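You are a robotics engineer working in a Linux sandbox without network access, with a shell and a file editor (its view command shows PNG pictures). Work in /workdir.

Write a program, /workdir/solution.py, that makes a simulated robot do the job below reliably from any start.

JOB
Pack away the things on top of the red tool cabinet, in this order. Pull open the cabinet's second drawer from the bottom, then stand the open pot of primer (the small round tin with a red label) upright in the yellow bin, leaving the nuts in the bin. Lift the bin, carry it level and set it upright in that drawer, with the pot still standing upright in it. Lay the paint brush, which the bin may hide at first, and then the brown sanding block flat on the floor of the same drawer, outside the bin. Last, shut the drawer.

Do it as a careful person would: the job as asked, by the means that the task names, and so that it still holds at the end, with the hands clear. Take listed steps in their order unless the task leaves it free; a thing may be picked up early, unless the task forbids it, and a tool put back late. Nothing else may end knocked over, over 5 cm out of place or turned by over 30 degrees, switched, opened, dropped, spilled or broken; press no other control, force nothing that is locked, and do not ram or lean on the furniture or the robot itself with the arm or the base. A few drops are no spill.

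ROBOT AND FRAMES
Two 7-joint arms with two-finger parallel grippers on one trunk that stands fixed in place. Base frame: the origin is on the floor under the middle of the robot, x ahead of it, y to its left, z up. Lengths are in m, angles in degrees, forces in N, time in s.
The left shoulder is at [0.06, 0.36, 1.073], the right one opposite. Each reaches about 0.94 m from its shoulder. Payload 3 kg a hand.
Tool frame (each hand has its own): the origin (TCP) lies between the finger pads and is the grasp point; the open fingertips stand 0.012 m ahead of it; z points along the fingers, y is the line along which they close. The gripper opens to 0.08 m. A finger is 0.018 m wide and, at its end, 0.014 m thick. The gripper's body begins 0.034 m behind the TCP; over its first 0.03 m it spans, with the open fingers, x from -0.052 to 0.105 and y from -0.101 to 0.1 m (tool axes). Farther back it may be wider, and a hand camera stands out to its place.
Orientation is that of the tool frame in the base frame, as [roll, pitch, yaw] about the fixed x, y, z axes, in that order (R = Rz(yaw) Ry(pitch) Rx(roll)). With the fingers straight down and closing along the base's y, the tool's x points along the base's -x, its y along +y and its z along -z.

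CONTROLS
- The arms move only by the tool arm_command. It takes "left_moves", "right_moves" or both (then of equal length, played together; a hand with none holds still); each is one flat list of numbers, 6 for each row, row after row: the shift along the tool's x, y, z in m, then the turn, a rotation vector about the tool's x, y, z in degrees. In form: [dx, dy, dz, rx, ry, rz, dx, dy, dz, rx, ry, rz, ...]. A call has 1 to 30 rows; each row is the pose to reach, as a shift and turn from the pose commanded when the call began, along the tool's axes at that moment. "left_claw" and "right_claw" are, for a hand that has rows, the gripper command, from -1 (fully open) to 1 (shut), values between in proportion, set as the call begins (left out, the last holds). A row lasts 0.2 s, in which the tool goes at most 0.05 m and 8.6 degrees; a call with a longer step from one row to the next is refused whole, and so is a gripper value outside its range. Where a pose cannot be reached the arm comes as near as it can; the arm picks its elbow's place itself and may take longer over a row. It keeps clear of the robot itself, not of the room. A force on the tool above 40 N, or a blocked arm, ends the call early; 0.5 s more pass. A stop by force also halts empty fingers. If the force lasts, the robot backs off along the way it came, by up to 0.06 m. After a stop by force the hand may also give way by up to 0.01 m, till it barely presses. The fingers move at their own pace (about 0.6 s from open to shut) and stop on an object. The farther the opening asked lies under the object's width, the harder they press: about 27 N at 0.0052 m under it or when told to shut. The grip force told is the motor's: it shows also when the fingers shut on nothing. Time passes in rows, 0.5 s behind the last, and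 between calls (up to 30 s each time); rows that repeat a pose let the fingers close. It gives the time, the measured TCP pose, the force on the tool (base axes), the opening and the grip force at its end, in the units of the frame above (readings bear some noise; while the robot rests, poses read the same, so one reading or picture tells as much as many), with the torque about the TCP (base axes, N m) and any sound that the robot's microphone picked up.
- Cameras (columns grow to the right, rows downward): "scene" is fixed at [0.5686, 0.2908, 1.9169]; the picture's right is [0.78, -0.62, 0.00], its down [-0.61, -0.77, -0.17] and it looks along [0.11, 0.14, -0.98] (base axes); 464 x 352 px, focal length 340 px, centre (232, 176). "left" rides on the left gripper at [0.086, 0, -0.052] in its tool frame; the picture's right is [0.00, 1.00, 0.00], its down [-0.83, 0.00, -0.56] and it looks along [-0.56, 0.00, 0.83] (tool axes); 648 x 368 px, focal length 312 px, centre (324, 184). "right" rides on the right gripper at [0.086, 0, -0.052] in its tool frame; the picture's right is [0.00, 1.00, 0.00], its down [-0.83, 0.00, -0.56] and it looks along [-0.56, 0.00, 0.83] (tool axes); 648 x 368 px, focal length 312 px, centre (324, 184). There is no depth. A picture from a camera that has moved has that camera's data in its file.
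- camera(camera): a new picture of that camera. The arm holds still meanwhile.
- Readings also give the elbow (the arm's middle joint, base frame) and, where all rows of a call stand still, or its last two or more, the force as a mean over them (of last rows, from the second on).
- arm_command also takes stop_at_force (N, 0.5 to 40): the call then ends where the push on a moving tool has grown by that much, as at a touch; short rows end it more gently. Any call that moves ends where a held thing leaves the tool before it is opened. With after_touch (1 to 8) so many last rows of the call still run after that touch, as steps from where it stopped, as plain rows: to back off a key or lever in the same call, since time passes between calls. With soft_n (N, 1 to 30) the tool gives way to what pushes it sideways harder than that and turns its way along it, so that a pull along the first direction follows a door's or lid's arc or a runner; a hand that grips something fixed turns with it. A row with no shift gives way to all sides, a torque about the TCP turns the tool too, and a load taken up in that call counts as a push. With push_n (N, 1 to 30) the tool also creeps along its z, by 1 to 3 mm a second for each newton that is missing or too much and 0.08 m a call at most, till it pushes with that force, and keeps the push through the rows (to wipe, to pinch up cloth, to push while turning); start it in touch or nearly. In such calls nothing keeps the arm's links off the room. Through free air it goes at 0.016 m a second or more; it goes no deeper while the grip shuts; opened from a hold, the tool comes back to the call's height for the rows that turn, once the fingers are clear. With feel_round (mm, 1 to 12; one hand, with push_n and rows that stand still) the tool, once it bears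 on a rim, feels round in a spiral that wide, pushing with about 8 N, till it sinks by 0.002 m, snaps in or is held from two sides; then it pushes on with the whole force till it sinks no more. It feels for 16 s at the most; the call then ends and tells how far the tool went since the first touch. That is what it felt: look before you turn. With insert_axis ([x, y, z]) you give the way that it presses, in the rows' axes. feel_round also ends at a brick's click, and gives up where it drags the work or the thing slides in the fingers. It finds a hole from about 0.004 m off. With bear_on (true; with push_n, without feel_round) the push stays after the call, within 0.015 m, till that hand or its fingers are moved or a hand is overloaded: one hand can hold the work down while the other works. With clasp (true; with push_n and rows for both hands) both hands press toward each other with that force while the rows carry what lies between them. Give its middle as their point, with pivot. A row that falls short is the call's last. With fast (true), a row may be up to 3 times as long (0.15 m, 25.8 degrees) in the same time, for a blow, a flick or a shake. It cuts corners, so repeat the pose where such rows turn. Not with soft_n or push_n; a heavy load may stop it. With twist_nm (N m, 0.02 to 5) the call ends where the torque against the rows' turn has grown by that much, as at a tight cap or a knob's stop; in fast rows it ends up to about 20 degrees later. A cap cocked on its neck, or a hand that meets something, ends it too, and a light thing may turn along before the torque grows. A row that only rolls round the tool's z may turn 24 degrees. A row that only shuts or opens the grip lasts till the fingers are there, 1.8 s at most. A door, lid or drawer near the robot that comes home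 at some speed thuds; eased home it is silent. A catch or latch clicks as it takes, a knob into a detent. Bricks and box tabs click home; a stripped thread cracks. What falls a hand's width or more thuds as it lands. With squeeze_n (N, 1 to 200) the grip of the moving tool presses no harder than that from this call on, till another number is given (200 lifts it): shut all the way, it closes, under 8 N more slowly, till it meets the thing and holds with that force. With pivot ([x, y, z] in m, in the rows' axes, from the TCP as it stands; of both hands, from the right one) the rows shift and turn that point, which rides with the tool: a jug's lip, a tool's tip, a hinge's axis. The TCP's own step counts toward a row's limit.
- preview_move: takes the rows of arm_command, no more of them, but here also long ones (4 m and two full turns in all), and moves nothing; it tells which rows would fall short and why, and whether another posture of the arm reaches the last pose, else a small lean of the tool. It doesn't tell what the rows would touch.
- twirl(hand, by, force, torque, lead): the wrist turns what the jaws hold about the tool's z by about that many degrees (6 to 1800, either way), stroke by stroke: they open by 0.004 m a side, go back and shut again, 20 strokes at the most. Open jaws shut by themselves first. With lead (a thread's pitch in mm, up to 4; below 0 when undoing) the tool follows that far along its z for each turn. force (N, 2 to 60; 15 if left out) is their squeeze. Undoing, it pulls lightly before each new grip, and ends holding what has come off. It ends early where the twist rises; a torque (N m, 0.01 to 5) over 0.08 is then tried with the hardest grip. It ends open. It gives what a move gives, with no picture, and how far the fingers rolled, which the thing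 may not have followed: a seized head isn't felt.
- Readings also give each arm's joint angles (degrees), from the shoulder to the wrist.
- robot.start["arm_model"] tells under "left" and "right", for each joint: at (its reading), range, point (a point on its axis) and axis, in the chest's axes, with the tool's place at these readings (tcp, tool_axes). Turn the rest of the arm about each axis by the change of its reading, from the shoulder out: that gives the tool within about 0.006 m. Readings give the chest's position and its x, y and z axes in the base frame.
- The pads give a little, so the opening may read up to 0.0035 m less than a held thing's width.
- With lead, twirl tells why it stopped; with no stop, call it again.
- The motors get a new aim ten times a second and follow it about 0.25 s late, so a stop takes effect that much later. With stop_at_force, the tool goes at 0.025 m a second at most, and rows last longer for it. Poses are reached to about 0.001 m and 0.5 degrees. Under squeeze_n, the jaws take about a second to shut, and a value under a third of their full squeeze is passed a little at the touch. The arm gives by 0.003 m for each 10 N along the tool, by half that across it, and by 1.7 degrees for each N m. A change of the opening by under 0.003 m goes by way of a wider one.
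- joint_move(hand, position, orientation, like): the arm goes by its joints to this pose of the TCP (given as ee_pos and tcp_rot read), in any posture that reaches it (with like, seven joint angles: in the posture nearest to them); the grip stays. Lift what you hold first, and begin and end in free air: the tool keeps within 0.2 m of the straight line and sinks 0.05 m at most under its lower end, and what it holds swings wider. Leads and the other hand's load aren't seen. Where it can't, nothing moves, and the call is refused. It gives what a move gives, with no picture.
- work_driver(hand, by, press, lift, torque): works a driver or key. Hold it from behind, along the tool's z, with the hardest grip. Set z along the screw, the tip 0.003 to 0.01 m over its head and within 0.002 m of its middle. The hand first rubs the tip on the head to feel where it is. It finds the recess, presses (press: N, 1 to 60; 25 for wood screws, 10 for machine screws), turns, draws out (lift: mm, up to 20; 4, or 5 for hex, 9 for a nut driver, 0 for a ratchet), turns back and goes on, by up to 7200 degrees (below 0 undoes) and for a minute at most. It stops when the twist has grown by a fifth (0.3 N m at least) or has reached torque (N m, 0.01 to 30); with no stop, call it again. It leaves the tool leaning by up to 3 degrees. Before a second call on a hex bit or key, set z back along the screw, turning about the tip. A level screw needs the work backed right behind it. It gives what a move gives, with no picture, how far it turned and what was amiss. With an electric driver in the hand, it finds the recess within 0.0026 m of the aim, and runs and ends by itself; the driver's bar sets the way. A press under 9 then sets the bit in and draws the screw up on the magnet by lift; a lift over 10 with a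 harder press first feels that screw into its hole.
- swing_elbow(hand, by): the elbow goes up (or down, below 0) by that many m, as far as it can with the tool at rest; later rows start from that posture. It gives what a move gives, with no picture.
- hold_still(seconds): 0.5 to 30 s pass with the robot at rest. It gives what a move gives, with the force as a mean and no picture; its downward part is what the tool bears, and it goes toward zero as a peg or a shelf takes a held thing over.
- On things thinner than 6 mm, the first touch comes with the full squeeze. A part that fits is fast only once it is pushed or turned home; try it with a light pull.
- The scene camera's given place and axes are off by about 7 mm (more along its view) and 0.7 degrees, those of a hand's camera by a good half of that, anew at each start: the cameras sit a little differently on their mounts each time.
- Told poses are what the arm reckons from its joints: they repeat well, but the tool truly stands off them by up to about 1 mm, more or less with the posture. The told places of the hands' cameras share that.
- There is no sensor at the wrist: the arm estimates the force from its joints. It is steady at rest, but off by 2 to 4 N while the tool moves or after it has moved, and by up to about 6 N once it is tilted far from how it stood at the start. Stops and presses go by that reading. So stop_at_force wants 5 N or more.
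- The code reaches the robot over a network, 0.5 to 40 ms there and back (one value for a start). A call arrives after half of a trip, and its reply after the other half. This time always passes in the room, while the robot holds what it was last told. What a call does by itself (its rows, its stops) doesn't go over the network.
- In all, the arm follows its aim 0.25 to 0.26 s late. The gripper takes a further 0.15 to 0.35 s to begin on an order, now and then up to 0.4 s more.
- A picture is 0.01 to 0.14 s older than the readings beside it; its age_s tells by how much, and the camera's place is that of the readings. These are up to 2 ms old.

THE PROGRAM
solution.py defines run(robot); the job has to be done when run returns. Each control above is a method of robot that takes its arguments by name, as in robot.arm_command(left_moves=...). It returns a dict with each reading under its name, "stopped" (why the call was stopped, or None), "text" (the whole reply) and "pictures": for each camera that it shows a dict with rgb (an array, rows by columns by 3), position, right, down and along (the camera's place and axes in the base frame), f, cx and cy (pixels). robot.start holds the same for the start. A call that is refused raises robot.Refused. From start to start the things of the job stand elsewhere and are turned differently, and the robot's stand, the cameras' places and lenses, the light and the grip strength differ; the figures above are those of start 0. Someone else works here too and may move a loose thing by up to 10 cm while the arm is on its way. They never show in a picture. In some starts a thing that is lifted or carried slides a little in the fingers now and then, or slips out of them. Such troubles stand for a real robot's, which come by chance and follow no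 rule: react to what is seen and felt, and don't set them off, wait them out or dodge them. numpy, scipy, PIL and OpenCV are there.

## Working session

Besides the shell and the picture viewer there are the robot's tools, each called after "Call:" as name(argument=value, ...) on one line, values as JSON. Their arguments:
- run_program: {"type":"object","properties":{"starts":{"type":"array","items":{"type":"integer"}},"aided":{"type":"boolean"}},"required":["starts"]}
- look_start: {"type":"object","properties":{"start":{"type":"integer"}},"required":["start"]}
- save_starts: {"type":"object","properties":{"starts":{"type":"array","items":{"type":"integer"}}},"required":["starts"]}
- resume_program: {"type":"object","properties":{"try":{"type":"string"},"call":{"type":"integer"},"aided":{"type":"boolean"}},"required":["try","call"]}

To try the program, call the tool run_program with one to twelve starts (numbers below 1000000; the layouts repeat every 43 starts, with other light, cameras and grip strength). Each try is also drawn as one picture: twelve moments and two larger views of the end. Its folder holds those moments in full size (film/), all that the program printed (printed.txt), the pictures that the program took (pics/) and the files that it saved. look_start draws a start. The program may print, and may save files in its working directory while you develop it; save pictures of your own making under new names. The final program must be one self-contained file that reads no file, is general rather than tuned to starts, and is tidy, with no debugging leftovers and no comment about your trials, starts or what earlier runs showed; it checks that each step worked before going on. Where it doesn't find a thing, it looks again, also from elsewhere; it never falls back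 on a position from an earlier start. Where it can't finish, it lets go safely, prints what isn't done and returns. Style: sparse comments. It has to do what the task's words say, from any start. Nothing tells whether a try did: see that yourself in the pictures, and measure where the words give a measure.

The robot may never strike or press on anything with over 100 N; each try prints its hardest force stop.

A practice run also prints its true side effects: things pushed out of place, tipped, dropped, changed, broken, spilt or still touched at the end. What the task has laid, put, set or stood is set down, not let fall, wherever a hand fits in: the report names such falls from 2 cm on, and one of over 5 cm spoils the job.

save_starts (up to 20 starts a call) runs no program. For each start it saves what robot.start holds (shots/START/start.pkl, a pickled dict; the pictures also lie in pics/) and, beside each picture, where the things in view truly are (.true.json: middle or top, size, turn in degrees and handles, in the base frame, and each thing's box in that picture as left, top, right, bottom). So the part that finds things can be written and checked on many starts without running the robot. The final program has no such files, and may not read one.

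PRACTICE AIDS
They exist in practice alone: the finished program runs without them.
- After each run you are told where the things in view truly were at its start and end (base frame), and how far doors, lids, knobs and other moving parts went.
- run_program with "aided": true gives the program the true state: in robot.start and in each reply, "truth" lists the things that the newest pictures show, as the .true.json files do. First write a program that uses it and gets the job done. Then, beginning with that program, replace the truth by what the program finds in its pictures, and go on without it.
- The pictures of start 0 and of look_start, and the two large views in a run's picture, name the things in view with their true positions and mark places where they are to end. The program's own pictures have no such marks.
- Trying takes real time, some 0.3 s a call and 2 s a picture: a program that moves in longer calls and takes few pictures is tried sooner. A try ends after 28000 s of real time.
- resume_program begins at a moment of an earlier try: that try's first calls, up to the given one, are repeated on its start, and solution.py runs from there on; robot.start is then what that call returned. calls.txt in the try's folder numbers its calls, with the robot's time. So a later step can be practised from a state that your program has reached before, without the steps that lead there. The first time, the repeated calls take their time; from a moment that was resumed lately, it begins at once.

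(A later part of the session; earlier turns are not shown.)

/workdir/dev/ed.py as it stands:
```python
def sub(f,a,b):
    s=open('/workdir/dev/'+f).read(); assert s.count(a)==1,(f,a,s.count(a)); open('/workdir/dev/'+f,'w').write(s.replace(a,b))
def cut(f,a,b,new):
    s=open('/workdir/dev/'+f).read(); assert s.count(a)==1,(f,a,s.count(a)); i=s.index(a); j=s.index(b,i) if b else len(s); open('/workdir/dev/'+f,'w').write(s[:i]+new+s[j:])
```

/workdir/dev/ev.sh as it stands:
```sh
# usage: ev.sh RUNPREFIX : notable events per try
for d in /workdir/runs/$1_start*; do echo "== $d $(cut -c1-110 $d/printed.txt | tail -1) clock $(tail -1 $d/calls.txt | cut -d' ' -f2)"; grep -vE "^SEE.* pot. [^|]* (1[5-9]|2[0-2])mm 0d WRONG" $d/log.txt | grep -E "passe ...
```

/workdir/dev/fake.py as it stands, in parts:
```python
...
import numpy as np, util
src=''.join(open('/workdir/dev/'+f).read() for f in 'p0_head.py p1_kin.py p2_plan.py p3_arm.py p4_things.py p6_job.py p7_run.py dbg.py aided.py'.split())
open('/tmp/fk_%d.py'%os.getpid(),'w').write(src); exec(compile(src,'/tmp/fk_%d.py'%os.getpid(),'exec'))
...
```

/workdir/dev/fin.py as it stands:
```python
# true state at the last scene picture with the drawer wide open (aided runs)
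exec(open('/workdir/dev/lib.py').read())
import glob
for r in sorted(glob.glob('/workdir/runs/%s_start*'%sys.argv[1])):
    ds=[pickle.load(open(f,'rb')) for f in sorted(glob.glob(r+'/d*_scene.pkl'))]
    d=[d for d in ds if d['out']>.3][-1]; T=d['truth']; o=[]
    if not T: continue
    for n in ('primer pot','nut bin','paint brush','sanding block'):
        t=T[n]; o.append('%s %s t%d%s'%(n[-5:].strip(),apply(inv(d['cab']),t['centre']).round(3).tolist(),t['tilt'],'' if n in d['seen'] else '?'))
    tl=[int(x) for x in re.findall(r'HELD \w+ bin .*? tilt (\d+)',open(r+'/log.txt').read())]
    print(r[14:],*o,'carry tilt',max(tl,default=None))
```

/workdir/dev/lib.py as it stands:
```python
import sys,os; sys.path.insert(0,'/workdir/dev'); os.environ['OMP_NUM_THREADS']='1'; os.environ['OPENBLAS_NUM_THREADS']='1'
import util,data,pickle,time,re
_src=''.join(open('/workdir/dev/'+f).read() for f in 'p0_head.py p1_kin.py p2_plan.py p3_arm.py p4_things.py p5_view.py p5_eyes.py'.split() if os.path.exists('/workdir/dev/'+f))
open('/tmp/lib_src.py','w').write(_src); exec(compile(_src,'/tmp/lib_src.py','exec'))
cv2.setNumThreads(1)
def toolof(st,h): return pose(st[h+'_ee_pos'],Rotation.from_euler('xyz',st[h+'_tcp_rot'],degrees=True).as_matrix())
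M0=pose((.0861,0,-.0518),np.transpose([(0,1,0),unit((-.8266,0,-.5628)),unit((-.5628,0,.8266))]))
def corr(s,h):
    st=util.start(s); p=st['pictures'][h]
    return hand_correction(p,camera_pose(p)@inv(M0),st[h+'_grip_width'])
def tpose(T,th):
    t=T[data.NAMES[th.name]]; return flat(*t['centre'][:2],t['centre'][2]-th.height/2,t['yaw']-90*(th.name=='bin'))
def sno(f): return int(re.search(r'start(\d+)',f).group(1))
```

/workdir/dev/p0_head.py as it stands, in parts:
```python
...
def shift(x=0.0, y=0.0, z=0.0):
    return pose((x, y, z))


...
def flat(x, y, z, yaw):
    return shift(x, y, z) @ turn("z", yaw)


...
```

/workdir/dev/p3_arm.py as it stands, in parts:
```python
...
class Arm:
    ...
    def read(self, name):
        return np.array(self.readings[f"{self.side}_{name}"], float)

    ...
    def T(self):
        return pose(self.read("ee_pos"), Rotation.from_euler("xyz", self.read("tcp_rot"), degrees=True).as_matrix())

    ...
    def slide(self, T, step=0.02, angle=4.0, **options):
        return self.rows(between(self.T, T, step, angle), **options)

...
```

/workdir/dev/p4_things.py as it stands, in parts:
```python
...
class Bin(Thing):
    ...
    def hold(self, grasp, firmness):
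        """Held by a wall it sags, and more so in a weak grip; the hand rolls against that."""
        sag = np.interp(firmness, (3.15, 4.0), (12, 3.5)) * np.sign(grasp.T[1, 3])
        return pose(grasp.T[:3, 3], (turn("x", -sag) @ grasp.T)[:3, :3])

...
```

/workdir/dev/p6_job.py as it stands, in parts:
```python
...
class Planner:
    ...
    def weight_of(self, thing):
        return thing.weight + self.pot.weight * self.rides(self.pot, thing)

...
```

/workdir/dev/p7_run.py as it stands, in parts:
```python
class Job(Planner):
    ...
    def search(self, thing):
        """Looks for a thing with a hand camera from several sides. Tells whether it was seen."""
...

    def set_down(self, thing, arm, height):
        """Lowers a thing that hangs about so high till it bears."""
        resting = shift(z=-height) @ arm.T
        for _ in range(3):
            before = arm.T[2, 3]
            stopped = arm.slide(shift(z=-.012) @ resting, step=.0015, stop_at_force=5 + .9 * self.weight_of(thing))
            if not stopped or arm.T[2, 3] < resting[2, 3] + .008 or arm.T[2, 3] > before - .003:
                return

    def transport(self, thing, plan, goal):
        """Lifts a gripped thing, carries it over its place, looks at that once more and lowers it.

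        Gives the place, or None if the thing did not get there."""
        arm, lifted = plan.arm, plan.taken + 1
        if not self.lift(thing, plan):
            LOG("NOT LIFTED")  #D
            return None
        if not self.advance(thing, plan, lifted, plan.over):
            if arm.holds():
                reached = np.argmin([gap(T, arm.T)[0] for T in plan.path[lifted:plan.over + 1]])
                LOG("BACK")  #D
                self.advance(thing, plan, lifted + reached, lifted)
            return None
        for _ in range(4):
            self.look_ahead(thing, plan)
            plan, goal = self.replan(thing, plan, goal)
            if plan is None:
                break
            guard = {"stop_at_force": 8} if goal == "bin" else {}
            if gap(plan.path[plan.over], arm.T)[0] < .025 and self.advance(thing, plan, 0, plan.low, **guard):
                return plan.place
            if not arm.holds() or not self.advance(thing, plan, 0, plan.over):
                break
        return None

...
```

```bash
cd /workdir; bash dev/ev.sh 035 170 | grep -v "^P \|^DRAG"; grep -c "NOT LIFTED\|^BACK\|^BLOCKED" runs/035*/log.txt | grep -v ":0"; python dev/fin.py 035
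```

```text
== /workdir/runs/035_start175 All things are packed away and the drawer is shut. clock 362.4
== /workdir/runs/035_start177 All things are packed away and the drawer is shut. clock 484.3
HELD advance brush [0.333, 0.202, 0.577] tilt 9 slid [-2. -1. 11.] w 0.0303 pot tilt 0
HELD advance brush [0.334, 0.202, 0.39] tilt 11 slid [-4. -1. 15.] w 0.0303 pot tilt 0
== /workdir/runs/035_start179 All things are packed away and the drawer is shut. clock 444.3
== /workdir/runs/035_start181 All things are packed away and the drawer is shut. clock 509.9
HELD advance bin [0.396, 0.061, 0.634] tilt 7 slid [  1. -11.  22.] w 0.0082 pot tilt 7
  #188 304.9 l arm_c moves=9 p[0.431, 0.261, 0.456] F[1.2, 1.0, 0.2] w0.0 17.8 STOP row 8: the held thing left the tool heard: thud
HELD advance brush [0.393, 0.281, 0.374] tilt 0 slid [ 2. 19. 78.] w 0.0 pot tilt 0
== /workdir/runs/035_start182 All things are packed away and the drawer is shut. clock 531.0
   REFUSED left [-39.8  41.8  21.8 142.   67.8 127.5 -81.3] 
FAILED aim
== /workdir/runs/035_start183 All things are packed away and the drawer is shut. clock 498.4
SEE #15 l pot- d0.99/0.33/0.23 LOST | bin+ d0.96/0.92 1mm 0d | brush+ d0.96/0.87 3mm -1d | block+ d0.99/0.93 2mm 0d
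  #106 161.4 r joint dq 41.7 p[0.62, -0.09, 1.33] F[-0.3, 0.9, 0.5] w0.0283 0.0 
  #174 262.7 r arm_c moves=16 p[0.767, -0.225, 1.016] F[-1.3, 1.7, 1.9] w0.0 29.8 STOP row 9: the held thing left the tool
HELD advance brush [0.827, -0.244, 0.968] tilt 0 slid [ 85. -14.  61.] w 0.0 pot tilt 0
HELD advance brush [0.396, -0.041, 0.585] tilt 7 slid [-0. -0.  5.] w 0.0502 pot tilt 0
HELD advance brush [0.396, -0.043, 0.399] tilt 7 slid [-1. -0.  5.] w 0.0502 pot tilt 0
FAILED take
== /workdir/runs/035_start184 All things are packed away and the drawer is shut. clock 468.4
== /workdir/runs/035_start185 All things are packed away and the drawer is shut. clock 403.8
SEE #15 l pot- d1.00/0.39/0.25 LOST | bin+ d0.96/0.90 2mm -0d | brush+ d0.99/0.87 3mm -0d | block+ d0.98/0.93 5mm 1d
HELD advance brush [0.414, 0.148, 0.396] tilt 9 slid [ 2. -0.  8.] w 0.0503 pot tilt 0
== /workdir/runs/035_start187 All things are packed away and the drawer is shut. clock 562.8
  #274 448.2 l arm_c moves=13 p[0.509, 0.421, 1.016] F[-2.0, 1.1, 0.8] w0.0 22.0 STOP row 11: the held thing left the tool
HELD advance sanding block [0.552, 0.546, 0.975] tilt 0 slid [-45. 124.  41.] w 0.0 pot tilt 0
== /workdir/runs/035_start188 All things are packed away and the drawer is shut. clock 519.7
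FAILED aim
HELD advance brush [0.353, 0.111, 0.601] tilt 24 slid [  1.   1. -12.] w 0.0504 pot tilt 0
HELD advance brush [0.352, 0.111, 0.416] tilt 24 slid [  0.   1. -12.] w 0.0504 pot tilt 0
HELD down brush [0.352, 0.111, 0.413] tilt 23 slid [  0.   1. -12.] w 0.0504 pot tilt 0
== /workdir/runs/035_start190 All things are packed away and the drawer is shut. clock 459.9
== /workdir/runs/035_start191 All things are packed away and the drawer is shut. clock 422.5
SEE #17 l pot- d0.99/0.38/0.26 LOST | bin+ d0.96/0.84 2mm -0d | brush+ d0.95/0.88 2mm 0d | block+ d0.98/0.80 5mm -1d
SEARCH pot
SEARCH pot
runs/035_start188/log.txt:1
035_start175 r pot [-0.162, -0.191, 0.415] t0 t bin [-0.165, -0.194, 0.429] t0 brush [-0.225, 0.03, 0.374] t0 block [-0.106, 0.05, 0.381] t0 carry tilt 1
035_start177 r pot [-0.164, -0.194, 0.415] t0 t bin [-0.167, -0.194, 0.429] t0 brush [-0.225, 0.05, 0.374] t0 block [-0.104, 0.07, 0.381] t0 carry tilt 3
035_start179 r pot [-0.164, -0.192, 0.415] t0 t bin [-0.163, -0.195, 0.429] t0 brush [-0.166, 0.171, 0.374] t0 block [-0.163, 0.049, 0.381] t0 carry tilt 1
035_start181 r pot [-0.161, -0.196, 0.415] t0 t bin [-0.164, -0.195, 0.429] t0 brush [-0.164, 0.049, 0.374] t0 block [-0.165, 0.211, 0.381] t0 carry tilt 7
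035_start182 r pot [-0.161, -0.197, 0.415] t0 t bin [-0.161, -0.194, 0.429] t0 brush [-0.168, 0.009, 0.374] t0 block [-0.164, 0.149, 0.381] t0 carry tilt 4
035_start183 r pot [-0.165, -0.194, 0.415] t0 t bin [-0.165, -0.194, 0.429] t0 brush [-0.164, 0.009, 0.374] t0 block [-0.166, 0.134, 0.381] t0 carry tilt 1
035_start184 r pot [-0.163, -0.194, 0.415] t0 t bin [-0.165, -0.196, 0.429] t0 brush [-0.163, 0.19, 0.374] t0 block [-0.163, 0.069, 0.381] t0 carry tilt 1
035_start185 r pot [-0.166, -0.194, 0.415] t0 t bin [-0.168, -0.195, 0.429] t0 brush [-0.167, 0.009, 0.374] t0 block [-0.165, 0.149, 0.381] t0 carry tilt 0
035_start187 r pot [-0.171, -0.199, 0.415] t0 t bin [-0.174, -0.197, 0.429] t0 brush [-0.165, 0.19, 0.374] t0 block [-0.168, 0.07, 0.381] t0 carry tilt 4
035_start188 r pot [-0.151, -0.195, 0.415] t0 t bin [-0.155, -0.193, 0.429] t0 brush [-0.154, 0.007, 0.374] t0 block [-0.157, 0.127, 0.381] t0 carry tilt 3
035_start190 r pot [-0.167, -0.19, 0.415] t0 t bin [-0.164, -0.195, 0.429] t0 brush [-0.165, 0.169, 0.374] t0 block [-0.164, 0.054, 0.381] t0 carry tilt 1
035_start191 r pot [-0.168, -0.197, 0.415] t0 t bin [-0.167, -0.194, 0.429] t0 brush [-0.164, 0.19, 0.374] t0 block [-0.103, 0.09, 0.381] t0 carry tilt 4
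```

```bash
cd /workdir; f=runs/035_start188/log.txt; grep -n -B4 -A4 "NOT LIFTED\|^BACK\|^BLOCKED" $f | cut -c1-190; echo; n=$(grep -n "^PLAN brush" $f | tail -1 | cut -d: -f1); sed -n "${n}p" $f; awk -v n=$n 'NR>n' $f | sed -n '/claw=1.0/,/^HELD down/p' | head -24 | sed -E 's/ q\[.*\]//' | cut -c1-170; echo; grep -n -B2 -A0 "SEARCH" runs/035_start191/log.txt | cut -c1-200; grep -B2 -A2 "dq 41.7" runs/035_start183/log.txt | cut -c1-170
```

```text
107-  #105 159.4 l arm_c moves=4 stop_at_force=8 p[0.824, 0.017, 1.025] F[0.2, 0.5, 0.4] T[-0.01, -0.03, 0.25] w0.0344 0.1 q[36, 50, -18, 58, 6, 54, -156] 
108-  #106 161.1 l arm_c moves=4 claw=1.0 squeeze_n=200 p[0.824, 0.018, 1.025] F[-0.1, 0.5, 0.3] T[-0.03, 0.05, 0.16] w0.0048 31.7 q[36, 50, -18, 58, 6, 54, -156] 
109-  #107 162.7 l arm_c moves=5 p[0.823, 0.017, 1.047] F[1.5, 0.5, -0.7] T[0.13, -0.01, 0.08] w0.0025 32.0 q[36, 49, -18, 56, 5, 56, -156] 
110-HELD lifted pot [0.824, -0.034, 0.997] tilt 0 slid [-7.  1. 20.] w 0.0025 pot tilt 0
111:NOT LIFTED
112-  #109 164.3 l arm_c moves=23 stop_at_force=8.15 p[0.823, 0.016, 1.047] F[-0.3, -0.4, -2.6] T[-0.1, -0.21, -0.01] w0.0025 32.0 q[36, 50, -18, 55, 5, 56, -156] STOP row 5: touch
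113-HELD down pot [0.825, -0.034, 0.997] tilt 0 slid [-6.  1. 20.] w 0.0025 pot tilt 0
114-  #111 166.1 l arm_c moves=4 claw=0.3 p[0.823, 0.016, 1.047] F[0.2, -0.3, -0.9] T[0.12, -0.12, 0.07] w0.0286 0.1 q[36, 50, -18, 55, 5, 56, -156] 
115-  #112 167.4 l arm_c moves=4 p[0.8, 0.017, 1.102] F[0.3, 0.5, 0.2] T[-0.08, -0.03, 0.07] w0.0286 0.0 q[38, 42, -18, 60, 3, 60, -155] 

PLAN brush left cost 1.54 grasp [0.035 0.    0.015] tilt 12 place [-0.157  0.01   0.366] 180 (0.04, 0.02, 0.0, 0.0) 50 cpu 47
  #199 321.0 l arm_c moves=4 claw=1.0 squeeze_n=200 p[0.815, 0.101, 0.974] F[0.4, 0.0, 0.1] T[0.03, -0.01, 0.28] w0.0504 31.8 
  #200 322.5 l arm_c moves=5 p[0.816, 0.102, 0.995] F[0.9, -0.3, -1.7] T[-0.02, 0.0, 0.08] w0.0504 32.0 
HELD lifted brush [0.851, 0.101, 0.989] tilt 1 slid [-0.  1.  0.] w 0.0504 pot tilt 0
  #202 323.6 l arm_c moves=3 p[0.768, 0.108, 1.014] F[0.7, 1.0, -1.0] T[-0.11, 0.0, 0.1] w0.0504 31.8 
  #203 324.6 l arm_c moves=2 p[0.739, 0.108, 1.014] F[0.1, 1.9, -0.3] T[-0.04, 0.12, 0.17] w0.0504 31.9 
  #204 325.7 l joint dq 3.4 p[0.711, 0.109, 1.015] F[1.1, 0.6, -0.5] T[-0.12, 0.12, 0.09] w0.0504 31.8 
  #205 326.8 l arm_c moves=3 p[0.654, 0.109, 1.014] F[-0.5, 1.2, -0.5] T[0.04, -0.19, 0.09] w0.0504 31.4 
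  #206 327.9 l joint dq 2.1 p[0.625, 0.11, 1.015] F[0.6, 0.2, -1.8] T[-0.02, 0.01, 0.0] w0.0504 32.0 
  #207 331.1 l arm_c moves=13 p[0.34, 0.113, 1.015] F[0.3, 0.7, -1.2] T[0.1, 0.02, 0.01] w0.0504 31.3 
  #208 332.0 l arm_c moves=2 p[0.311, 0.112, 1.015] F[1.4, 0.0, -1.4] T[0.1, 0.14, 0.15] w0.0504 31.8 
  #209 336.2 l arm_c moves=13 p[0.316, 0.112, 0.735] F[0.2, -0.5, 0.1] T[0.07, -0.01, 0.26] w0.0504 31.7 
  #210 341.1 l joint dq 1.1 p[0.318, 0.113, 0.707] F[-0.6, -0.4, -0.1] T[-0.06, -0.06, 0.21] w0.0504 32.3 
  #211 342.5 l arm_c moves=4 p[0.318, 0.113, 0.622] F[-0.8, 0.6, 0.4] T[0.07, -0.16, 0.16] w0.0504 31.7 
  #212 343.7 l joint dq 2.1 p[0.32, 0.112, 0.595] F[-0.2, 1.3, -0.5] T[-0.06, 0.07, 0.05] w0.0504 31.7 
HELD advance brush [0.353, 0.111, 0.601] tilt 24 slid [  1.   1. -12.] w 0.0504 pot tilt 0
SEE #214 s pot+ n0.97/0.65/0.19 12mm 0d | bin+ n0.76/0.56 3mm -0d
SEE #215 l pot+ n1.00/0.66/0.11 1mm 0d | bin+ n0.90/0.30 3mm -0d
  #216 346.1 l arm_c moves=3 p[0.319, 0.112, 0.542] F[-0.5, 0.7, -0.4] T[-0.06, -0.04, 0.12] w0.0504 31.6 
  #217 347.2 l joint dq 0.9 p[0.32, 0.112, 0.516] F[-0.6, 0.1, -0.9] T[-0.03, -0.04, 0.06] w0.0504 31.7 
  #218 348.1 l arm_c moves=2 p[0.319, 0.113, 0.49] F[-0.8, 1.3, -0.5] T[0.0, -0.02, 0.08] w0.0504 32.4 
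  #219 349.1 l joint dq 0.4 p[0.319, 0.113, 0.464] F[-0.5, 1.3, -0.9] T[-0.11, -0.03, 0.12] w0.0504 32.4 
  #220 350.2 l arm_c moves=3 p[0.32, 0.113, 0.41] F[-0.8, 0.2, 0.6] T[-0.03, -0.1, 0.08] w0.0504 31.6 
HELD advance brush [0.352, 0.111, 0.416] tilt 24 slid [  0.   1. -12.] w 0.0504 pot tilt 0
  #222 351.7 l arm_c moves=29 stop_at_force=5.45 p[0.319, 0.112, 0.407] F[0.4, 1.1, 0.2] T[-0.07, -0.03, 0.16] w0.0504 32.1 STOP row 4: touch

137-  #136 215.9 l joint dq 0.3 p[0.237, 0.312, 1.2] F[0.2, -1.2, -2.8] T[0.25, 0.03, 0.01] w0.0275 0.1 q[15, -70, 0, 150, 0, 100, 60] 
138-SEE #137 s pot- n0.78/0.03/0.08 5mm 0d | bin+ n0.90/0.25 5mm 0d | brush+ n0.98/0.82 2mm 0d | block+ n0.99/0.87 5mm -1d
139:SEARCH pot
--
228-SEE #224 s pot- n0.47/0.02/0.08 6mm 0d | bin+ n0.90/0.26 4mm 0d | brush+ n0.99/0.79 2mm 0d | block+ n0.97/0.86 1mm 0d
229-SEE #225 s pot- n0.47/0.02/0.08 6mm 0d | bin+ n0.90/0.26 4mm 0d | brush+ n0.99/0.79 2mm 0d | block+ n0.97/0.86 1mm 0d
230:SEARCH pot
  #104 157.9 r arm_c moves=3 p[0.712, 0.001, 1.088] F[0.3, -0.2, 0.4] T[-0.02, -0.07, -0.01] w0.0283 0.1 q[-103, -70, 87, 71, 66, 85, -157] 
  #105 159.5 r joint dq 3.3 p[0.674, -0.035, 1.215] F[-0.8, 0.0, 0.7] T[0.01, -0.26, 0.08] w0.0283 0.0 q[-93, -64, 78, 78, 50, 82, -135] 
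  #106 161.4 r joint dq 41.7 p[0.62, -0.09, 1.33] F[-0.3, 0.9, 0.5] T[-0.09, -0.06, 0.06] w0.0283 0.0 q[-73, -30, 86, 85, -1, 73, -93] 
  #107 162.8 r joint dq 25.9 p[0.554, -0.167, 1.424] F[0.2, -0.1, 0.4] T[-0.17, -0.11, 0.07] w0.0283 0.0 q[-58, -39, 60, 90, 1, 77, -80] 
  #108 164.0 r joint dq 14.4 p[0.492, -0.261, 1.482] F[0.4, 0.5, 0.0] T[-0.18, -0.26, 0.04] w0.0283 0.1 q[-52, -44, 44, 96, 0, 79, -65] 
```

```bash
cd /workdir/dev; cat > q7.py <<'E'
import re,glob,numpy as np
R=[]
for f in sorted(glob.glob('/workdir/runs/03[2-5]_start*/log.txt')):
    L=open(f).read().split('\n'); st=0; cur=None
    for l in L:
        m=re.search(r'squeeze_n=200.* w([\d.]+) ([\d.]+) q',l)
        if m: st=max(st,float(m[2]))
        if l.startswith('PLAN bin') and '0.366' in l: cur=[f[14:26],re.search(r'tilt (\S+)',l)[1]]; R.append(cur)
        elif l.startswith('PLAN'): cur=None
        m=re.match(r'HELD (\w+) bin .*tilt (\d+) slid .* w ([\d.]+)',l)
        if m and cur is not None:
            if len(cur)==2: cur.insert(0,st)
            cur.append('%s/%.0f'%(m[2],np.degrees(np.arctan(max(0,float(m[3])-.003)/.016))))
for r in sorted([r for r in R if len(r)>3]): print('%.1f'%r[0],'comp %.0f'%np.interp(r[0],(26.5,33.5),(12,3.5)),*r[1:])
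E
python q7.py | head -30
```

```text
21.2 comp 12 032_start150 -0 7/20 11/25 11/25 0/12
22.8 comp 12 032_start135 -0 6/18 9/22 9/22 0/12
23.0 comp 12 034_start169 -0 6/16 9/21 9/21 0/11
23.9 comp 12 032_start148 -0 4/16 7/20 7/20 0/12
26.5 comp 12 035_start181 -0 2/12 7/18 6/18 0/11
27.8 comp 10 033_start156 -0 1/9 5/15 5/15 0/9
28.0 comp 10 033_start160 -0 1/9 5/13 4/13 0/9
28.2 comp 10 035_start187 -0 2/9 4/13 4/13 0/8
28.3 comp 10 032_start129 -0 1/8 4/13 4/13 0/9
28.6 comp 9 033_start161 -0 2/9 4/12 5/14 0/8
28.9 comp 9 033_start159 -0 1/7 4/12 3/11 0/7
29.1 comp 9 034_start159 -0 0/7 4/11 4/12 0/7
29.3 comp 9 032_start137 -0 1/7 3/11 4/11 0/7
30.0 comp 8 033_start165 -0 1/4 2/9 3/9 0/6
30.1 comp 8 035_start182 -0 1/5 4/10 4/10 0/6
31.0 comp 7 034_start168 -0 1/2 2/7 1/5 0/4
31.8 comp 6 035_start177 -0 1/2 2/7 3/6 0/3
32.2 comp 5 033_start157 -0 0/0 16/18 26/25 58/19 58/0
32.3 comp 5 034_start157 -0 0/1 2/4 1/4 0/3
32.3 comp 5 035_start188 -0 1/1 3/5 3/5 0/2
32.5 comp 5 035_start191 -0 1/2 4/6 4/6 0/2
33.1 comp 4 032_start131 -0 1/1 2/3 2/3 0/2
34.2 comp 4 033_start166 -0 2/1 2/3 2/4 0/1
36.0 comp 4 032_start151 -0 1/0 1/1 1/1 0/1
38.0 comp 4 032_start143 -0 0/0 1/1 1/1 0/1
38.1 comp 4 033_start162 -0 0/0 0/0 0/0 0/0
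38.9 comp 4 033_start163 -0 0/0 89/0
39.1 comp 4 035_start185 -0 0/0 0/0 0/0 0/1
39.3 comp 4 035_start190 -0 0/0 1/0 1/0 1/0
40.0 comp 4 035_start179 -0 1/0 0/1 1/1 1/1
```

```bash
cd /workdir/dev; cat > /tmp/e.py <<'E'
exec(open('/workdir/dev/ed.py').read())
sub('p4_things.py','np.interp(firmness, (3.15, 4.0), (12, 3.5))','np.interp(firmness, (2.8, 3.4, 4.0), (16, 12.5, 3.5))')
cut('p7_run.py','    def set_down(self','    def transport','''    def set_down(self, thing, arm, height):
        """Lowers a thing that hangs about so high till it bears. One that touches early is pressed flat."""
        resting = shift(z=-height) @ arm.T
        for push in (5, 9, 9, 9):
            before, limit = arm.T[2, 3], push + .9 * self.weight_of(thing)
            stopped = arm.slide(shift(z=-.012) @ resting, step=.0015, stop_at_force=limit)
            if not stopped or arm.T[2, 3] < resting[2, 3] + .008 or push > 5 and arm.T[2, 3] > before - .003:
                return

''')
E
python /tmp/e.py; bash mk.sh; (STRENGTH=22 nohup python fake.py > /tmp/fake22.txt 2>&1 &) ; sleep 1; echo started
```

```text
2013 ../solution.py
started
```

Call:
run_program(starts=[150,135,188,167], aided=true)

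```text
start 150: the program ran to its end; ended at 484 s after 310 calls; force stops 0; side effects: none; picture: runs/036_start150/film.png
truly, at the start (base frame, m): fifth tool cabinet drawer middle [0.765, 0.1, 0.433], slid to 0.0 (shut 0.0, open 0.375); primer pot middle [0.728, -0.174, 0.997], turned 103.0 degrees; nut bin top [0.76, 0.1, 0.964], turned -180.0 degrees; nut bin middle [0.76, 0.1, 1.022], turned -180.0 degrees; paint brush middle [0.975, 0.234, 0.968], turned -74.0 degrees; sanding block middle [0.825, 0.331, 0.975], turned -143.0 degrees; nut middle [0.753, 0.031, 0.968], turned 16.0 degrees; nut middle [0.726, 0.067, 0.968], turned 54.0 degrees; nut middle [0.806, 0.022, 0.968], turned 41.0 degrees; nut middle [0.766, 0.064, 0.968], turned 42.0 degrees; nut middle [0.792, 0.072, 0.968], turned 26.0 degrees; nut middle [0.757, 0.108, 0.968], turned 42.0 degrees; nut middle [0.76, 0.152, 0.968], turned 1.0 degrees
truly, at the end (base frame, m): fifth tool cabinet drawer middle [0.765, 0.1, 0.433], slid to -0.0 (shut 0.0, open 0.375); paint brush middle [0.82, 0.291, 0.374], turned -150.0 degrees; sanding block middle [0.818, 0.17, 0.381], turned -150.0 degrees
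truly, parts that move: fifth tool cabinet drawer slides from 0 (shut) to 375 (open) mm: 0 at the start, 0 to 364.7 on the way, -0 at the end; top tool cabinet drawer slides from 0 (shut) to 375 (open) mm: 0 at the start, 0 to 0 on the way, 0 at the end; second tool cabinet drawer slides from 0 (shut) to 375 (open) mm: 0 at the start, 0 to 0 on the way, 0 at the end; third tool cabinet drawer slides from 0 (shut) to 375 (open) mm: 0 at the start, 0 to 0 on the way, 0 at the end; fourth tool cabinet drawer slides from 0 (shut) to 375 (open) mm: 0 at the start, 0 to 0 on the way, 0 at the end; bottom tool cabinet drawer slides from 0 (shut) to 375 (open) mm: 0 at the start, 0 to 0 on the way, 0 at the end
All things are packed away and the drawer is shut.

start 135: the program ran to its end; ended at 509 s after 342 calls; force stops 2, the hardest at 40 N; side effects: none; picture: runs/036_start135/film.png
truly, at the start (base frame, m): fifth tool cabinet drawer middle [0.765, 0.1, 0.433], slid to 0.0 (shut 0.0, open 0.375); primer pot middle [0.723, -0.165, 0.997], turned -138.0 degrees; nut bin top [0.76, 0.1, 0.964], turned -180.0 degrees; nut bin middle [0.76, 0.1, 1.022], turned -180.0 degrees; paint brush middle [0.948, 0.314, 0.968], turned -94.0 degrees; sanding block middle [0.834, 0.352, 0.975], turned 67.0 degrees
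truly, at the end (base frame, m): fifth tool cabinet drawer middle [0.765, 0.1, 0.433], slid to -0.0 (shut 0.0, open 0.375); nut bin middle [0.82, -0.094, 0.429], turned 90.0 degrees; paint brush middle [0.814, 0.272, 0.374], turned 0.0 degrees; sanding block middle [0.815, 0.151, 0.381], turned 0.0 degrees
truly, parts that move: fifth tool cabinet drawer slides from 0 (shut) to 375 (open) mm: 0 at the start, 0 to 365.6 on the way, -0 at the end; top tool cabinet drawer slides from 0 (shut) to 375 (open) mm: 0 at the start, 0 to 0 on the way, 0 at the end; second tool cabinet drawer slides from 0 (shut) to 375 (open) mm: 0 at the start, 0 to 0 on the way, 0 at the end; third tool cabinet drawer slides from 0 (shut) to 375 (open) mm: 0 at the start, 0 to 0 on the way, 0 at the end; fourth tool cabinet drawer slides from 0 (shut) to 375 (open) mm: 0 at the start, 0 to 0 on the way, 0 at the end; bottom tool cabinet drawer slides from 0 (shut) to 375 (open) mm: 0 at the start, 0 to 0 on the way, 0 at the end; right steel cupboard door turns from 0 (shut) to 105 (open) degrees: 0 at the start, 0 to 0 on the way, 0 at the end; left steel cupboard door turns from 0 (shut) to 105 (open) degrees: 0 at the start, 0 to 0 on the way, 0 at the end
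All things are packed away and the drawer is shut.

start 188: the program ran to its end; ended at 629 s after 396 calls; force stops 0; side effects: something was spilt; picture: runs/036_start188/film.png
truly, at the start (base frame, m): fifth tool cabinet drawer middle [0.665, 0.1, 0.433], slid to 0.0 (shut 0.0, open 0.375); primer pot middle [0.821, -0.034, 0.997], turned 66.0 degrees; nut bin top [0.66, 0.1, 0.964], turned -180.0 degrees; nut bin middle [0.66, 0.1, 1.022], turned -180.0 degrees; paint brush middle [0.85, 0.1, 0.968], turned -180.0 degrees; sanding block middle [0.813, 0.269, 0.975], turned -94.0 degrees; nut middle [0.653, 0.031, 0.968], turned 16.0 degrees; nut middle [0.666, 0.063, 0.968], turned 42.0 degrees; nut middle [0.692, 0.072, 0.968], turned 26.0 degrees; nut middle [0.657, 0.108, 0.968], turned 42.0 degrees; nut middle [0.66, 0.151, 0.968], turned 1.0 degrees; nut middle [0.699, 0.119, 0.968], turned 14.0 degrees; nut middle [0.707, 0.149, 0.968], turned 51.0 degrees; top tool cabinet drawer middle [0.671, 0.1, 0.872], slid to 0.0 (shut 0.0, open 0.375)
truly, at the end (base frame, m): fifth tool cabinet drawer middle [0.665, 0.1, 0.433], slid to -0.0 (shut 0.0, open 0.375); sanding block middle [0.712, 0.231, 0.381], turned -90.0 degrees; press ram middle [0.52, -0.62, 1.146], slid to 0.0 (shut 0.0, open 0.045)
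truly, parts that move: fifth tool cabinet drawer slides from 0 (shut) to 375 (open) mm: 0 at the start, 0 to 353 on the way, -0 at the end; top tool cabinet drawer slides from 0 (shut) to 375 (open) mm: 0 at the start, 0 to 0 on the way, 0 at the end; right steel cupboard door turns from 0 (shut) to 105 (open) degrees: 0 at the start, 0 to 0 on the way, 0 at the end; fourth tool cabinet drawer slides from 0 (shut) to 375 (open) mm: 0 at the start, 0 to 0 on the way, 0 at the end; third tool cabinet drawer slides from 0 (shut) to 375 (open) mm: 0 at the start, 0 to 0 on the way, 0 at the end; second tool cabinet drawer slides from 0 (shut) to 375 (open) mm: 0 at the start, 0 to 0 on the way, 0 at the end; bottom tool cabinet drawer slides from 0 (shut) to 375 (open) mm: 0 at the start, 0 to 0 on the way, 0 at the end; press ram slides from 0 (shut) to 45 (open) mm: 0 at the start, 0 to 0 on the way, 0 at the end
All things are packed away and the drawer is shut.

start 167: the program ran to its end; ended at 566 s after 365 calls; force stops 0; side effects: none; picture: runs/036_start167/film.png
truly, at the start (base frame, m): fifth tool cabinet drawer middle [0.765, 0.1, 0.433], slid to 0.0 (shut 0.0, open 0.375); primer pot middle [0.807, -0.143, 0.997], turned -100.0 degrees; nut bin top [0.822, 0.048, 0.964], turned -88.0 degrees; nut bin middle [0.822, 0.048, 1.022], turned -88.0 degrees; paint brush middle [0.958, 0.253, 0.968], turned 73.0 degrees; sanding block middle [0.812, 0.281, 0.975], turned 175.0 degrees; nut middle [0.762, 0.003, 0.968], turned 122.0 degrees; nut middle [0.771, 0.046, 0.968], turned 93.0 degrees; nut middle [0.813, 0.003, 0.968], turned 140.0 degrees; nut middle [0.772, 0.093, 0.968], turned 143.0 degrees; nut middle [0.814, 0.045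, 0.968], turned 134.0 degrees; nut middle [0.801, 0.086, 0.968], turned 106.0 degrees; nut middle [0.856, 0.015, 0.968], turned 146.0 degrees; nut middle [0.858, 0.055, 0.968], turned 134.0 degrees; nut middle [0.849, 0.081, 0.968], turned 118.0 degrees; nut middle [0.894, 0.009, 0.968], turned 133.0 degrees
truly, at the end (base frame, m): fifth tool cabinet drawer middle [0.765, 0.1, 0.433], slid to -0.0 (shut 0.0, open 0.375); sanding block middle [0.819, 0.154, 0.381], turned -90.0 degrees
truly, parts that move: fifth tool cabinet drawer slides from 0 (shut) to 375 (open) mm: 0 at the start, 0 to 366.1 on the way, -0 at the end; top tool cabinet drawer slides from 0 (shut) to 375 (open) mm: 0 at the start, 0 to 0 on the way, 0 at the end; second tool cabinet drawer slides from 0 (shut) to 375 (open) mm: 0 at the start, 0 to 0 on the way, 0 at the end; third tool cabinet drawer slides from 0 (shut) to 375 (open) mm: 0 at the start, 0 to 0 on the way, 0 at the end; fourth tool cabinet drawer slides from 0 (shut) to 375 (open) mm: 0 at the start, 0 to 0 on the way, 0 at the end; bottom tool cabinet drawer slides from 0 (shut) to 375 (open) mm: 0 at the start, 0 to 0 on the way, 0 at the end; right steel cupboard door turns from 0 (shut) to 105 (open) degrees: 0 at the start, 0 to 0 on the way, 0 at the end
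All things are packed away and the drawer is shut.
```

```bash
cd /workdir; bash dev/ev.sh 036 190; grep -n "NOT LIFTED\|^BACK\|^BLOCKED" runs/036*/log.txt; echo; grep -n "^HELD.* \(pot\|bin\) \[\|thud" runs/036_start188/log.txt | cut -c1-170; echo; grep -h "^HELD.* bin \[" runs/036_start150/log.txt runs/036_start135/log.txt | cut -c1-120
```

```text
== /workdir/runs/036_start135 All things are packed away and the drawer is shut. clock 508.7
P pot left 2.62 0.149 0.001 0.973; P bin left 0.68 -0.164 -0.19 0.366; P sanding block left 1.20 0.14 -0. 0.96; DRAG brush; DRAG brush; P brush left 0.88 -0.164 0.17 0.366; P sanding block left 0.82 -0.164 0.05 0.366; 
  #305 452.7 l arm_c moves=30 p[0.232, 0.1, 0.554] F[0.8, 0.0, -0.9] w0.0 1.2 STOP row 4: the force on the tool passed its limit at 40 N (the readings are from after the stop)
  #307 455.0 l joint dq 21.4 p[0.231, 0.086, 0.566] F[0.7, -1.3, -0.4] w0.0 0.0 stopped: the force on the tool passed its limit at 40 N (the readings are from after the stop)
== /workdir/runs/036_start150 All things are packed away and the drawer is shut. clock 484.3
P pot left 2.19 0.148 -0. 0.973; 
HELD lifted pot [0.727, -0.169, 1.009] tilt 8 slid [-2. -3.  6.] w 0.0053 pot tilt 8
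HELD advance pot [0.762, 0.103, 1.16] tilt 8 slid [-2. -3.  7.] w 0.0053 pot tilt 8
HELD advance pot [0.761, 0.104, 1.033] tilt 8 slid [-3. -4.  7.] w 0.0053 pot tilt 8
P bin left 0.64 -0.164 -0.19 0.366; 
HELD advance bin [0.446, -0.087, 0.63] tilt 9 slid [ -2. -19.  29.] w 0.0106 pot tilt 9
HELD advance bin [0.446, -0.088, 0.447] tilt 9 slid [ -2. -19.  29.] w 0.0106 pot tilt 9
DRAG brush; P brush left 1.36 -0.134 0.19 0.366; 
HELD lifted brush [0.867, 0.12, 0.977] tilt 8 slid [-3. -0. 11.] w 0.0304 pot tilt 0
  #175 271.7 l arm_c moves=7 p[0.743, 0.237, 1.013] F[-0.6, 0.2, 0.4] w0.0 14.9 STOP row 4: the held thing left the tool
HELD advance brush [0.733, 0.184, 0.968] tilt 0 slid [-42. -36.  31.] w 0.0 pot tilt 0
DRAG brush; P brush left 1.19 -0.164 0.19 0.366; P sanding block left 0.88 -0.164 0.07 0.366; 
== /workdir/runs/036_start167 All things are packed away and the drawer is shut. clock 566.0
P pot right 0.89 0.14 -0.24 0.96; P bin left 1.83 0.14 0. 0.96; P pot left 1.83 0.149 0.004 0.973; P bin left 0.61 -0.164 -0.19 0.366; DRAG brush; P sanding block left 1.44 0.14 -0.06 0.96; DRAG brush; P brush left 0.82 -0.164 0.17 0.366; P sanding block left 1.01 -0.164 0.05 0.366; 
== /workdir/runs/036_start188 All things are packed away and the drawer is shut. clock 628.8
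P pot left 2.13 0.151 0.001 0.973; 
FAILED aim
P pot left 4.77 0.151 0.001 0.973; 
  #108 154.6 l arm_c moves=7 p[0.805, 0.027, 1.172] F[-0.9, -0.2, -0.3] w0.0 23.1 STOP row 7: the held thing left the tool
HELD advance pot [0.803, 0.078, 1.005] tilt 10 slid [ -55. -101.  127.] w 0.0 pot tilt 10
P pot left 1.57 0.151 0.001 0.973; 
FAILED aim
P bin right 1.38 0.2 -0.21 0.96; 
HELD lifted bin [0.666, 0.099, 1.042] tilt 1 slid [-1. -3.  3.] w 0.0028 pot tilt 10
HELD advance bin [0.71, -0.103, 1.085] tilt 2 slid [-1. -2.  3.] w 0.0028 pot tilt 10
HELD advance bin [0.709, -0.103, 1.054] tilt 2 slid [-1. -2.  2.] w 0.0028 pot tilt 10
HELD down bin [0.709, -0.103, 1.025] tilt 2 slid [-1. -2.  2.] w 0.0028 pot tilt 10
P pot right 1.36 0.2 -0.201 0.973; 
FAILED aim
P pot right 2.23 0.2 -0.201 0.973; 
HELD lifted pot [0.803, 0.075, 1.027] tilt 9 slid [ 4. -1. -9.] w 0.005 pot tilt 9
HELD advance pot [0.709, -0.096, 1.177] tilt 9 slid [ 4. -1. -9.] w 0.0048 pot tilt 9
HELD advance pot [0.709, -0.097, 1.05] tilt 9 slid [ 4. -1. -9.] w 0.0048 pot tilt 9
HELD down pot [0.71, -0.097, 1.015] tilt 8 slid [  5.  -1. -10.] w 0.0048 pot tilt 8
P bin right 0.52 -0.157 -0.19 0.366; P brush left 2.13 -0.157 0.01 0.366; P sanding block left 1.05 -0.157 0.13 0.366; 
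runs/036_start135/log.txt:314:BLOCKED

109:HELD lifted pot [0.824, -0.032, 1.014] tilt 2 slid [ 0. -0.  2.] w 0.005 pot tilt 2
111:HELD advance pot [0.803, 0.078, 1.005] tilt 10 slid [ -55. -101.  127.] w 0.0 pot tilt 10
151:HELD lifted bin [0.666, 0.099, 1.042] tilt 1 slid [-1. -3.  3.] w 0.0028 pot tilt 10
155:HELD advance bin [0.71, -0.103, 1.085] tilt 2 slid [-1. -2.  3.] w 0.0028 pot tilt 10
159:HELD advance bin [0.709, -0.103, 1.054] tilt 2 slid [-1. -2.  2.] w 0.0028 pot tilt 10
161:HELD down bin [0.709, -0.103, 1.025] tilt 2 slid [-1. -2.  2.] w 0.0028 pot tilt 10
203:HELD lifted pot [0.803, 0.075, 1.027] tilt 9 slid [ 4. -1. -9.] w 0.005 pot tilt 9
209:HELD advance pot [0.709, -0.096, 1.177] tilt 9 slid [ 4. -1. -9.] w 0.0048 pot tilt 9
215:HELD advance pot [0.709, -0.097, 1.05] tilt 9 slid [ 4. -1. -9.] w 0.0048 pot tilt 9
217:HELD down pot [0.71, -0.097, 1.015] tilt 8 slid [  5.  -1. -10.] w 0.0048 pot tilt 8
244:HELD lifted bin [0.711, -0.102, 1.044] tilt 1 slid [-7.  0.  5.] w 0.0034 pot tilt 1
250:HELD advance bin [0.348, -0.091, 0.643] tilt 1 slid [-7. -1.  7.] w 0.0039 pot tilt 1
254:HELD advance bin [0.347, -0.09, 0.457] tilt 0 slid [-6. -0.  8.] w 0.0039 pot tilt 0
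256:HELD down bin [0.347, -0.09, 0.429] tilt 0 slid [-7.  0.  7.] w 0.0039 pot tilt 0

HELD lifted bin [0.758, 0.101, 1.032] tilt 6 slid [ -3. -16.  26.] w 0.0095 pot tilt 6
HELD advance bin [0.446, -0.087, 0.63] tilt 9 slid [ -2. -19.  29.] w 0.0106 pot tilt 9
HELD advance bin [0.446, -0.088, 0.447] tilt 9 slid [ -2. -19.  29.] w 0.0106 pot tilt 9
HELD down bin [0.446, -0.095, 0.429] tilt 0 slid [ -2. -10.  21.] w 0.0076 pot tilt 0
HELD lifted bin [0.761, 0.102, 1.034] tilt 4 slid [-2. 13. 24.] w 0.0083 pot tilt 4
HELD advance bin [0.45, -0.089, 0.633] tilt 6 slid [-2. 17. 27.] w 0.0097 pot tilt 6
HELD advance bin [0.449, -0.088, 0.448] tilt 6 slid [-1. 16. 28.] w 0.0097 pot tilt 6
HELD down bin [0.449, -0.092, 0.429] tilt 0 slid [-2. 10. 21.] w 0.0076 pot tilt 0
```

```bash
cd /workdir; sed -n 98,113p runs/036_start188/log.txt | sed -E 's/ q\[.*\]//' | cut -c1-175; echo; sed -n 304,322p runs/036_start135/log.txt | cut -c1-215; grep -n "shut\|claw" runs/036_start135/calls.txt | tail -3 | cut -c1-200; grep -h "^HELD lifted pot" runs/03[1-6]*/log.txt | wc -l
```

```text
  #96 137.6 l joint dq 1.0 p[0.578, 0.454, 1.187] F[0.1, -0.2, 0.3] T[0.09, -0.1, 0.17] w0.0795 0.0 
  #97 139.0 l joint dq 0.5 p[0.692, 0.358, 1.178] F[-0.3, 1.4, 0.3] T[-0.11, -0.19, 0.26] w0.0795 0.2 
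  #98 140.5 l joint dq 0.4 p[0.773, 0.211, 1.151] F[0.0, 1.1, -0.2] T[0.01, -0.1, 0.06] w0.0795 0.0 
  #99 141.9 l joint dq 3.2 p[0.79, 0.016, 1.109] F[-0.8, 1.3, -1.6] T[-0.07, -0.15, 0.09] w0.0795 0.1 
SEE #100 s pot- n0.75/0.30/0.03 3mm 0d | bin+ n0.98/0.32 5mm -0d | brush+ n0.97/0.49 4mm 1d | block+ n0.91/0.77 4mm 1d
SEE #101 l pot+ n0.99/0.94/0.47 3mm 0d
  #102 144.7 l arm_c moves=4 claw=0.15 p[0.79, 0.017, 1.109] F[0.6, 1.0, -0.2] T[-0.07, 0.01, 0.16] w0.0344 0.0 
  #103 146.4 l arm_c moves=2 stop_at_force=8 p[0.801, 0.017, 1.081] F[0.5, 0.5, -0.3] T[-0.06, 0.0, 0.15] w0.0344 0.2 
  #104 149.3 l arm_c moves=4 stop_at_force=8 p[0.824, 0.018, 1.026] F[-0.9, 0.2, -0.7] T[-0.07, -0.11, 0.24] w0.0344 0.0 
  #105 151.1 l arm_c moves=4 claw=1.0 squeeze_n=200 p[0.824, 0.018, 1.026] F[-0.8, -0.2, 0.0] T[-0.09, 0.0, 0.16] w0.005 31.8 
  #106 152.4 l arm_c moves=4 p[0.823, 0.017, 1.045] F[0.0, 0.3, -3.8] T[0.24, -0.13, 0.16] w0.005 31.7 
HELD lifted pot [0.824, -0.032, 1.014] tilt 2 slid [ 0. -0.  2.] w 0.005 pot tilt 2
  #108 154.6 l arm_c moves=7 p[0.805, 0.027, 1.172] F[-0.9, -0.2, -0.3] T[-0.09, -0.12, 0.01] w0.0 23.1 STOP row 7: the held thing left the tool
HELD advance pot [0.803, 0.078, 1.005] tilt 10 slid [ -55. -101.  127.] w 0.0 pot tilt 10
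  #110 156.4 l arm_c moves=4 claw=0.3 p[0.805, 0.027, 1.172] F[-0.5, -0.2, 0.0] T[-0.09, -0.12, -0.04] w0.028 0.1 
  #111 157.5 l arm_c moves=3 p[0.783, 0.026, 1.227] F[-0.7, 0.5, -0.5] T[0.01, -0.18, 0.19] w0.028 0.1 

  #298 443.6 l joint dq 0.5 p[0.462, 0.305, 1.166] F[2.9, 0.1, -0.1] T[-0.18, 0.01, 0.02] w0.0 18.6 q[22, -32, 1, 142, -40, 71, -51] 
  #299 445.0 l joint dq 0.2 p[0.548, 0.228, 1.098] F[2.6, 0.2, 1.1] T[-0.16, 0.03, 0.19] w0.0 17.8 q[25, -14, 2, 138, -60, 56, -77] 
  #300 446.5 l joint dq 2.1 p[0.574, 0.127, 0.978] F[2.6, 0.9, 1.3] T[-0.22, 0.02, -0.13] w0.0 18.2 q[27, 5, 4, 133, -80, 42, -102] 
  #301 447.8 l joint dq 0.7 p[0.518, 0.046, 0.823] F[1.9, 0.9, 0.7] T[-0.01, 0.09, -0.1] w0.0 18.3 q[32, 24, 4, 129, -101, 27, -128] 
  #302 449.2 l joint dq 0.7 p[0.386, 0.028, 0.672] F[1.0, 0.2, -0.2] T[-0.06, 0.04, -0.01] w0.0 18.3 q[37, 43, 3, 125, -121, 12, -152] 
  #303 450.6 l joint dq 4.8 p[0.22, 0.09, 0.569] F[1.5, -0.3, -1.0] T[0.19, 0.16, -0.06] w0.0 18.4 q[41, 62, 4, 120, -145, -3, -174] 
  #304 451.4 l joint dq 1.9 p[0.207, 0.1, 0.554] F[2.2, -0.5, 0.0] T[0.14, -0.01, 0.22] w0.0 18.1 q[40, 64, 4, 120, -141, -2, -176] 
  #305 452.7 l arm_c moves=30 p[0.232, 0.1, 0.554] F[0.8, 0.0, -0.9] T[-0.01, 0.11, 0.12] w0.0 1.2 q[40, 63, 3, 120, -142, 0, -176] STOP row 4: the force on the tool passed its limit at 40 N (the readings are from a
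  #306 454.0 l arm_c moves=4 p[0.206, 0.1, 0.554] F[1.5, -0.4, -0.2] T[0.08, 0.1, -0.04] w0.0 0.1 q[40, 63, 6, 123, -142, 3, -175] 
  #307 455.0 l joint dq 21.4 p[0.231, 0.086, 0.566] F[0.7, -1.3, -0.4] T[0.23, 0.03, 0.04] w0.0 0.0 q[40, 60, 5, 123, -139, 5, -171] stopped: the force on the tool passed its limit at 40 N (the readings are from aft
BLOCKED
  #308 456.2 l joint dq 2.6 p[0.306, 0.027, 0.633] F[0.8, 0.2, -0.6] T[-0.14, -0.02, -0.03] w0.0 0.0 q[37, 49, 7, 124, -134, 7, -165] 
  #309 457.5 l joint dq 1.4 p[0.328, 0.03, 0.774] F[0.7, 0.5, -0.1] T[0.03, -0.15, -0.02] w0.0 0.0 q[36, 28, 4, 131, -139, -10, -155] 
  #310 458.8 l joint dq 0.7 p[0.463, 0.014, 0.896] F[2.0, 0.4, 1.0] T[-0.07, 0.12, -0.11] w0.0 0.0 q[31, 12, 4, 134, -114, 8, -131] 
  #311 460.1 l joint dq 0.4 p[0.548, 0.085, 1.039] F[2.3, 1.2, 1.1] T[-0.25, -0.07, -0.35] w0.0 0.0 q[29, -4, 2, 137, -92, 27, -105] 
  #312 461.5 l joint dq 0.5 p[0.546, 0.202, 1.148] F[2.6, 0.2, 1.1] T[-0.14, -0.11, -0.08] w0.0 0.0 q[26, -21, 1, 140, -69, 45, -78] 
  #313 462.9 l joint dq 0.2 p[0.47, 0.3, 1.199] F[2.8, 1.0, -0.3] T[-0.02, -0.13, 0.05] w0.0 0.2 q[22, -37, 1, 144, -46, 63, -52] 
  #314 464.2 l joint dq 0.6 p[0.358, 0.337, 1.204] F[2.5, 0.8, 0.2] T[-0.11, 0.0, 0.16] w0.0 0.0 q[18, -54, 1, 147, -22, 81, -26] 
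  #315 465.6 l joint dq 0.5 p[0.236, 0.313, 1.199] F[0.5, 0.5, 0.1] T[-0.05, -0.03, 0.08] w0.0 0.1 q[14, -70, 0, 150, 0, 100, 0] 
77
```

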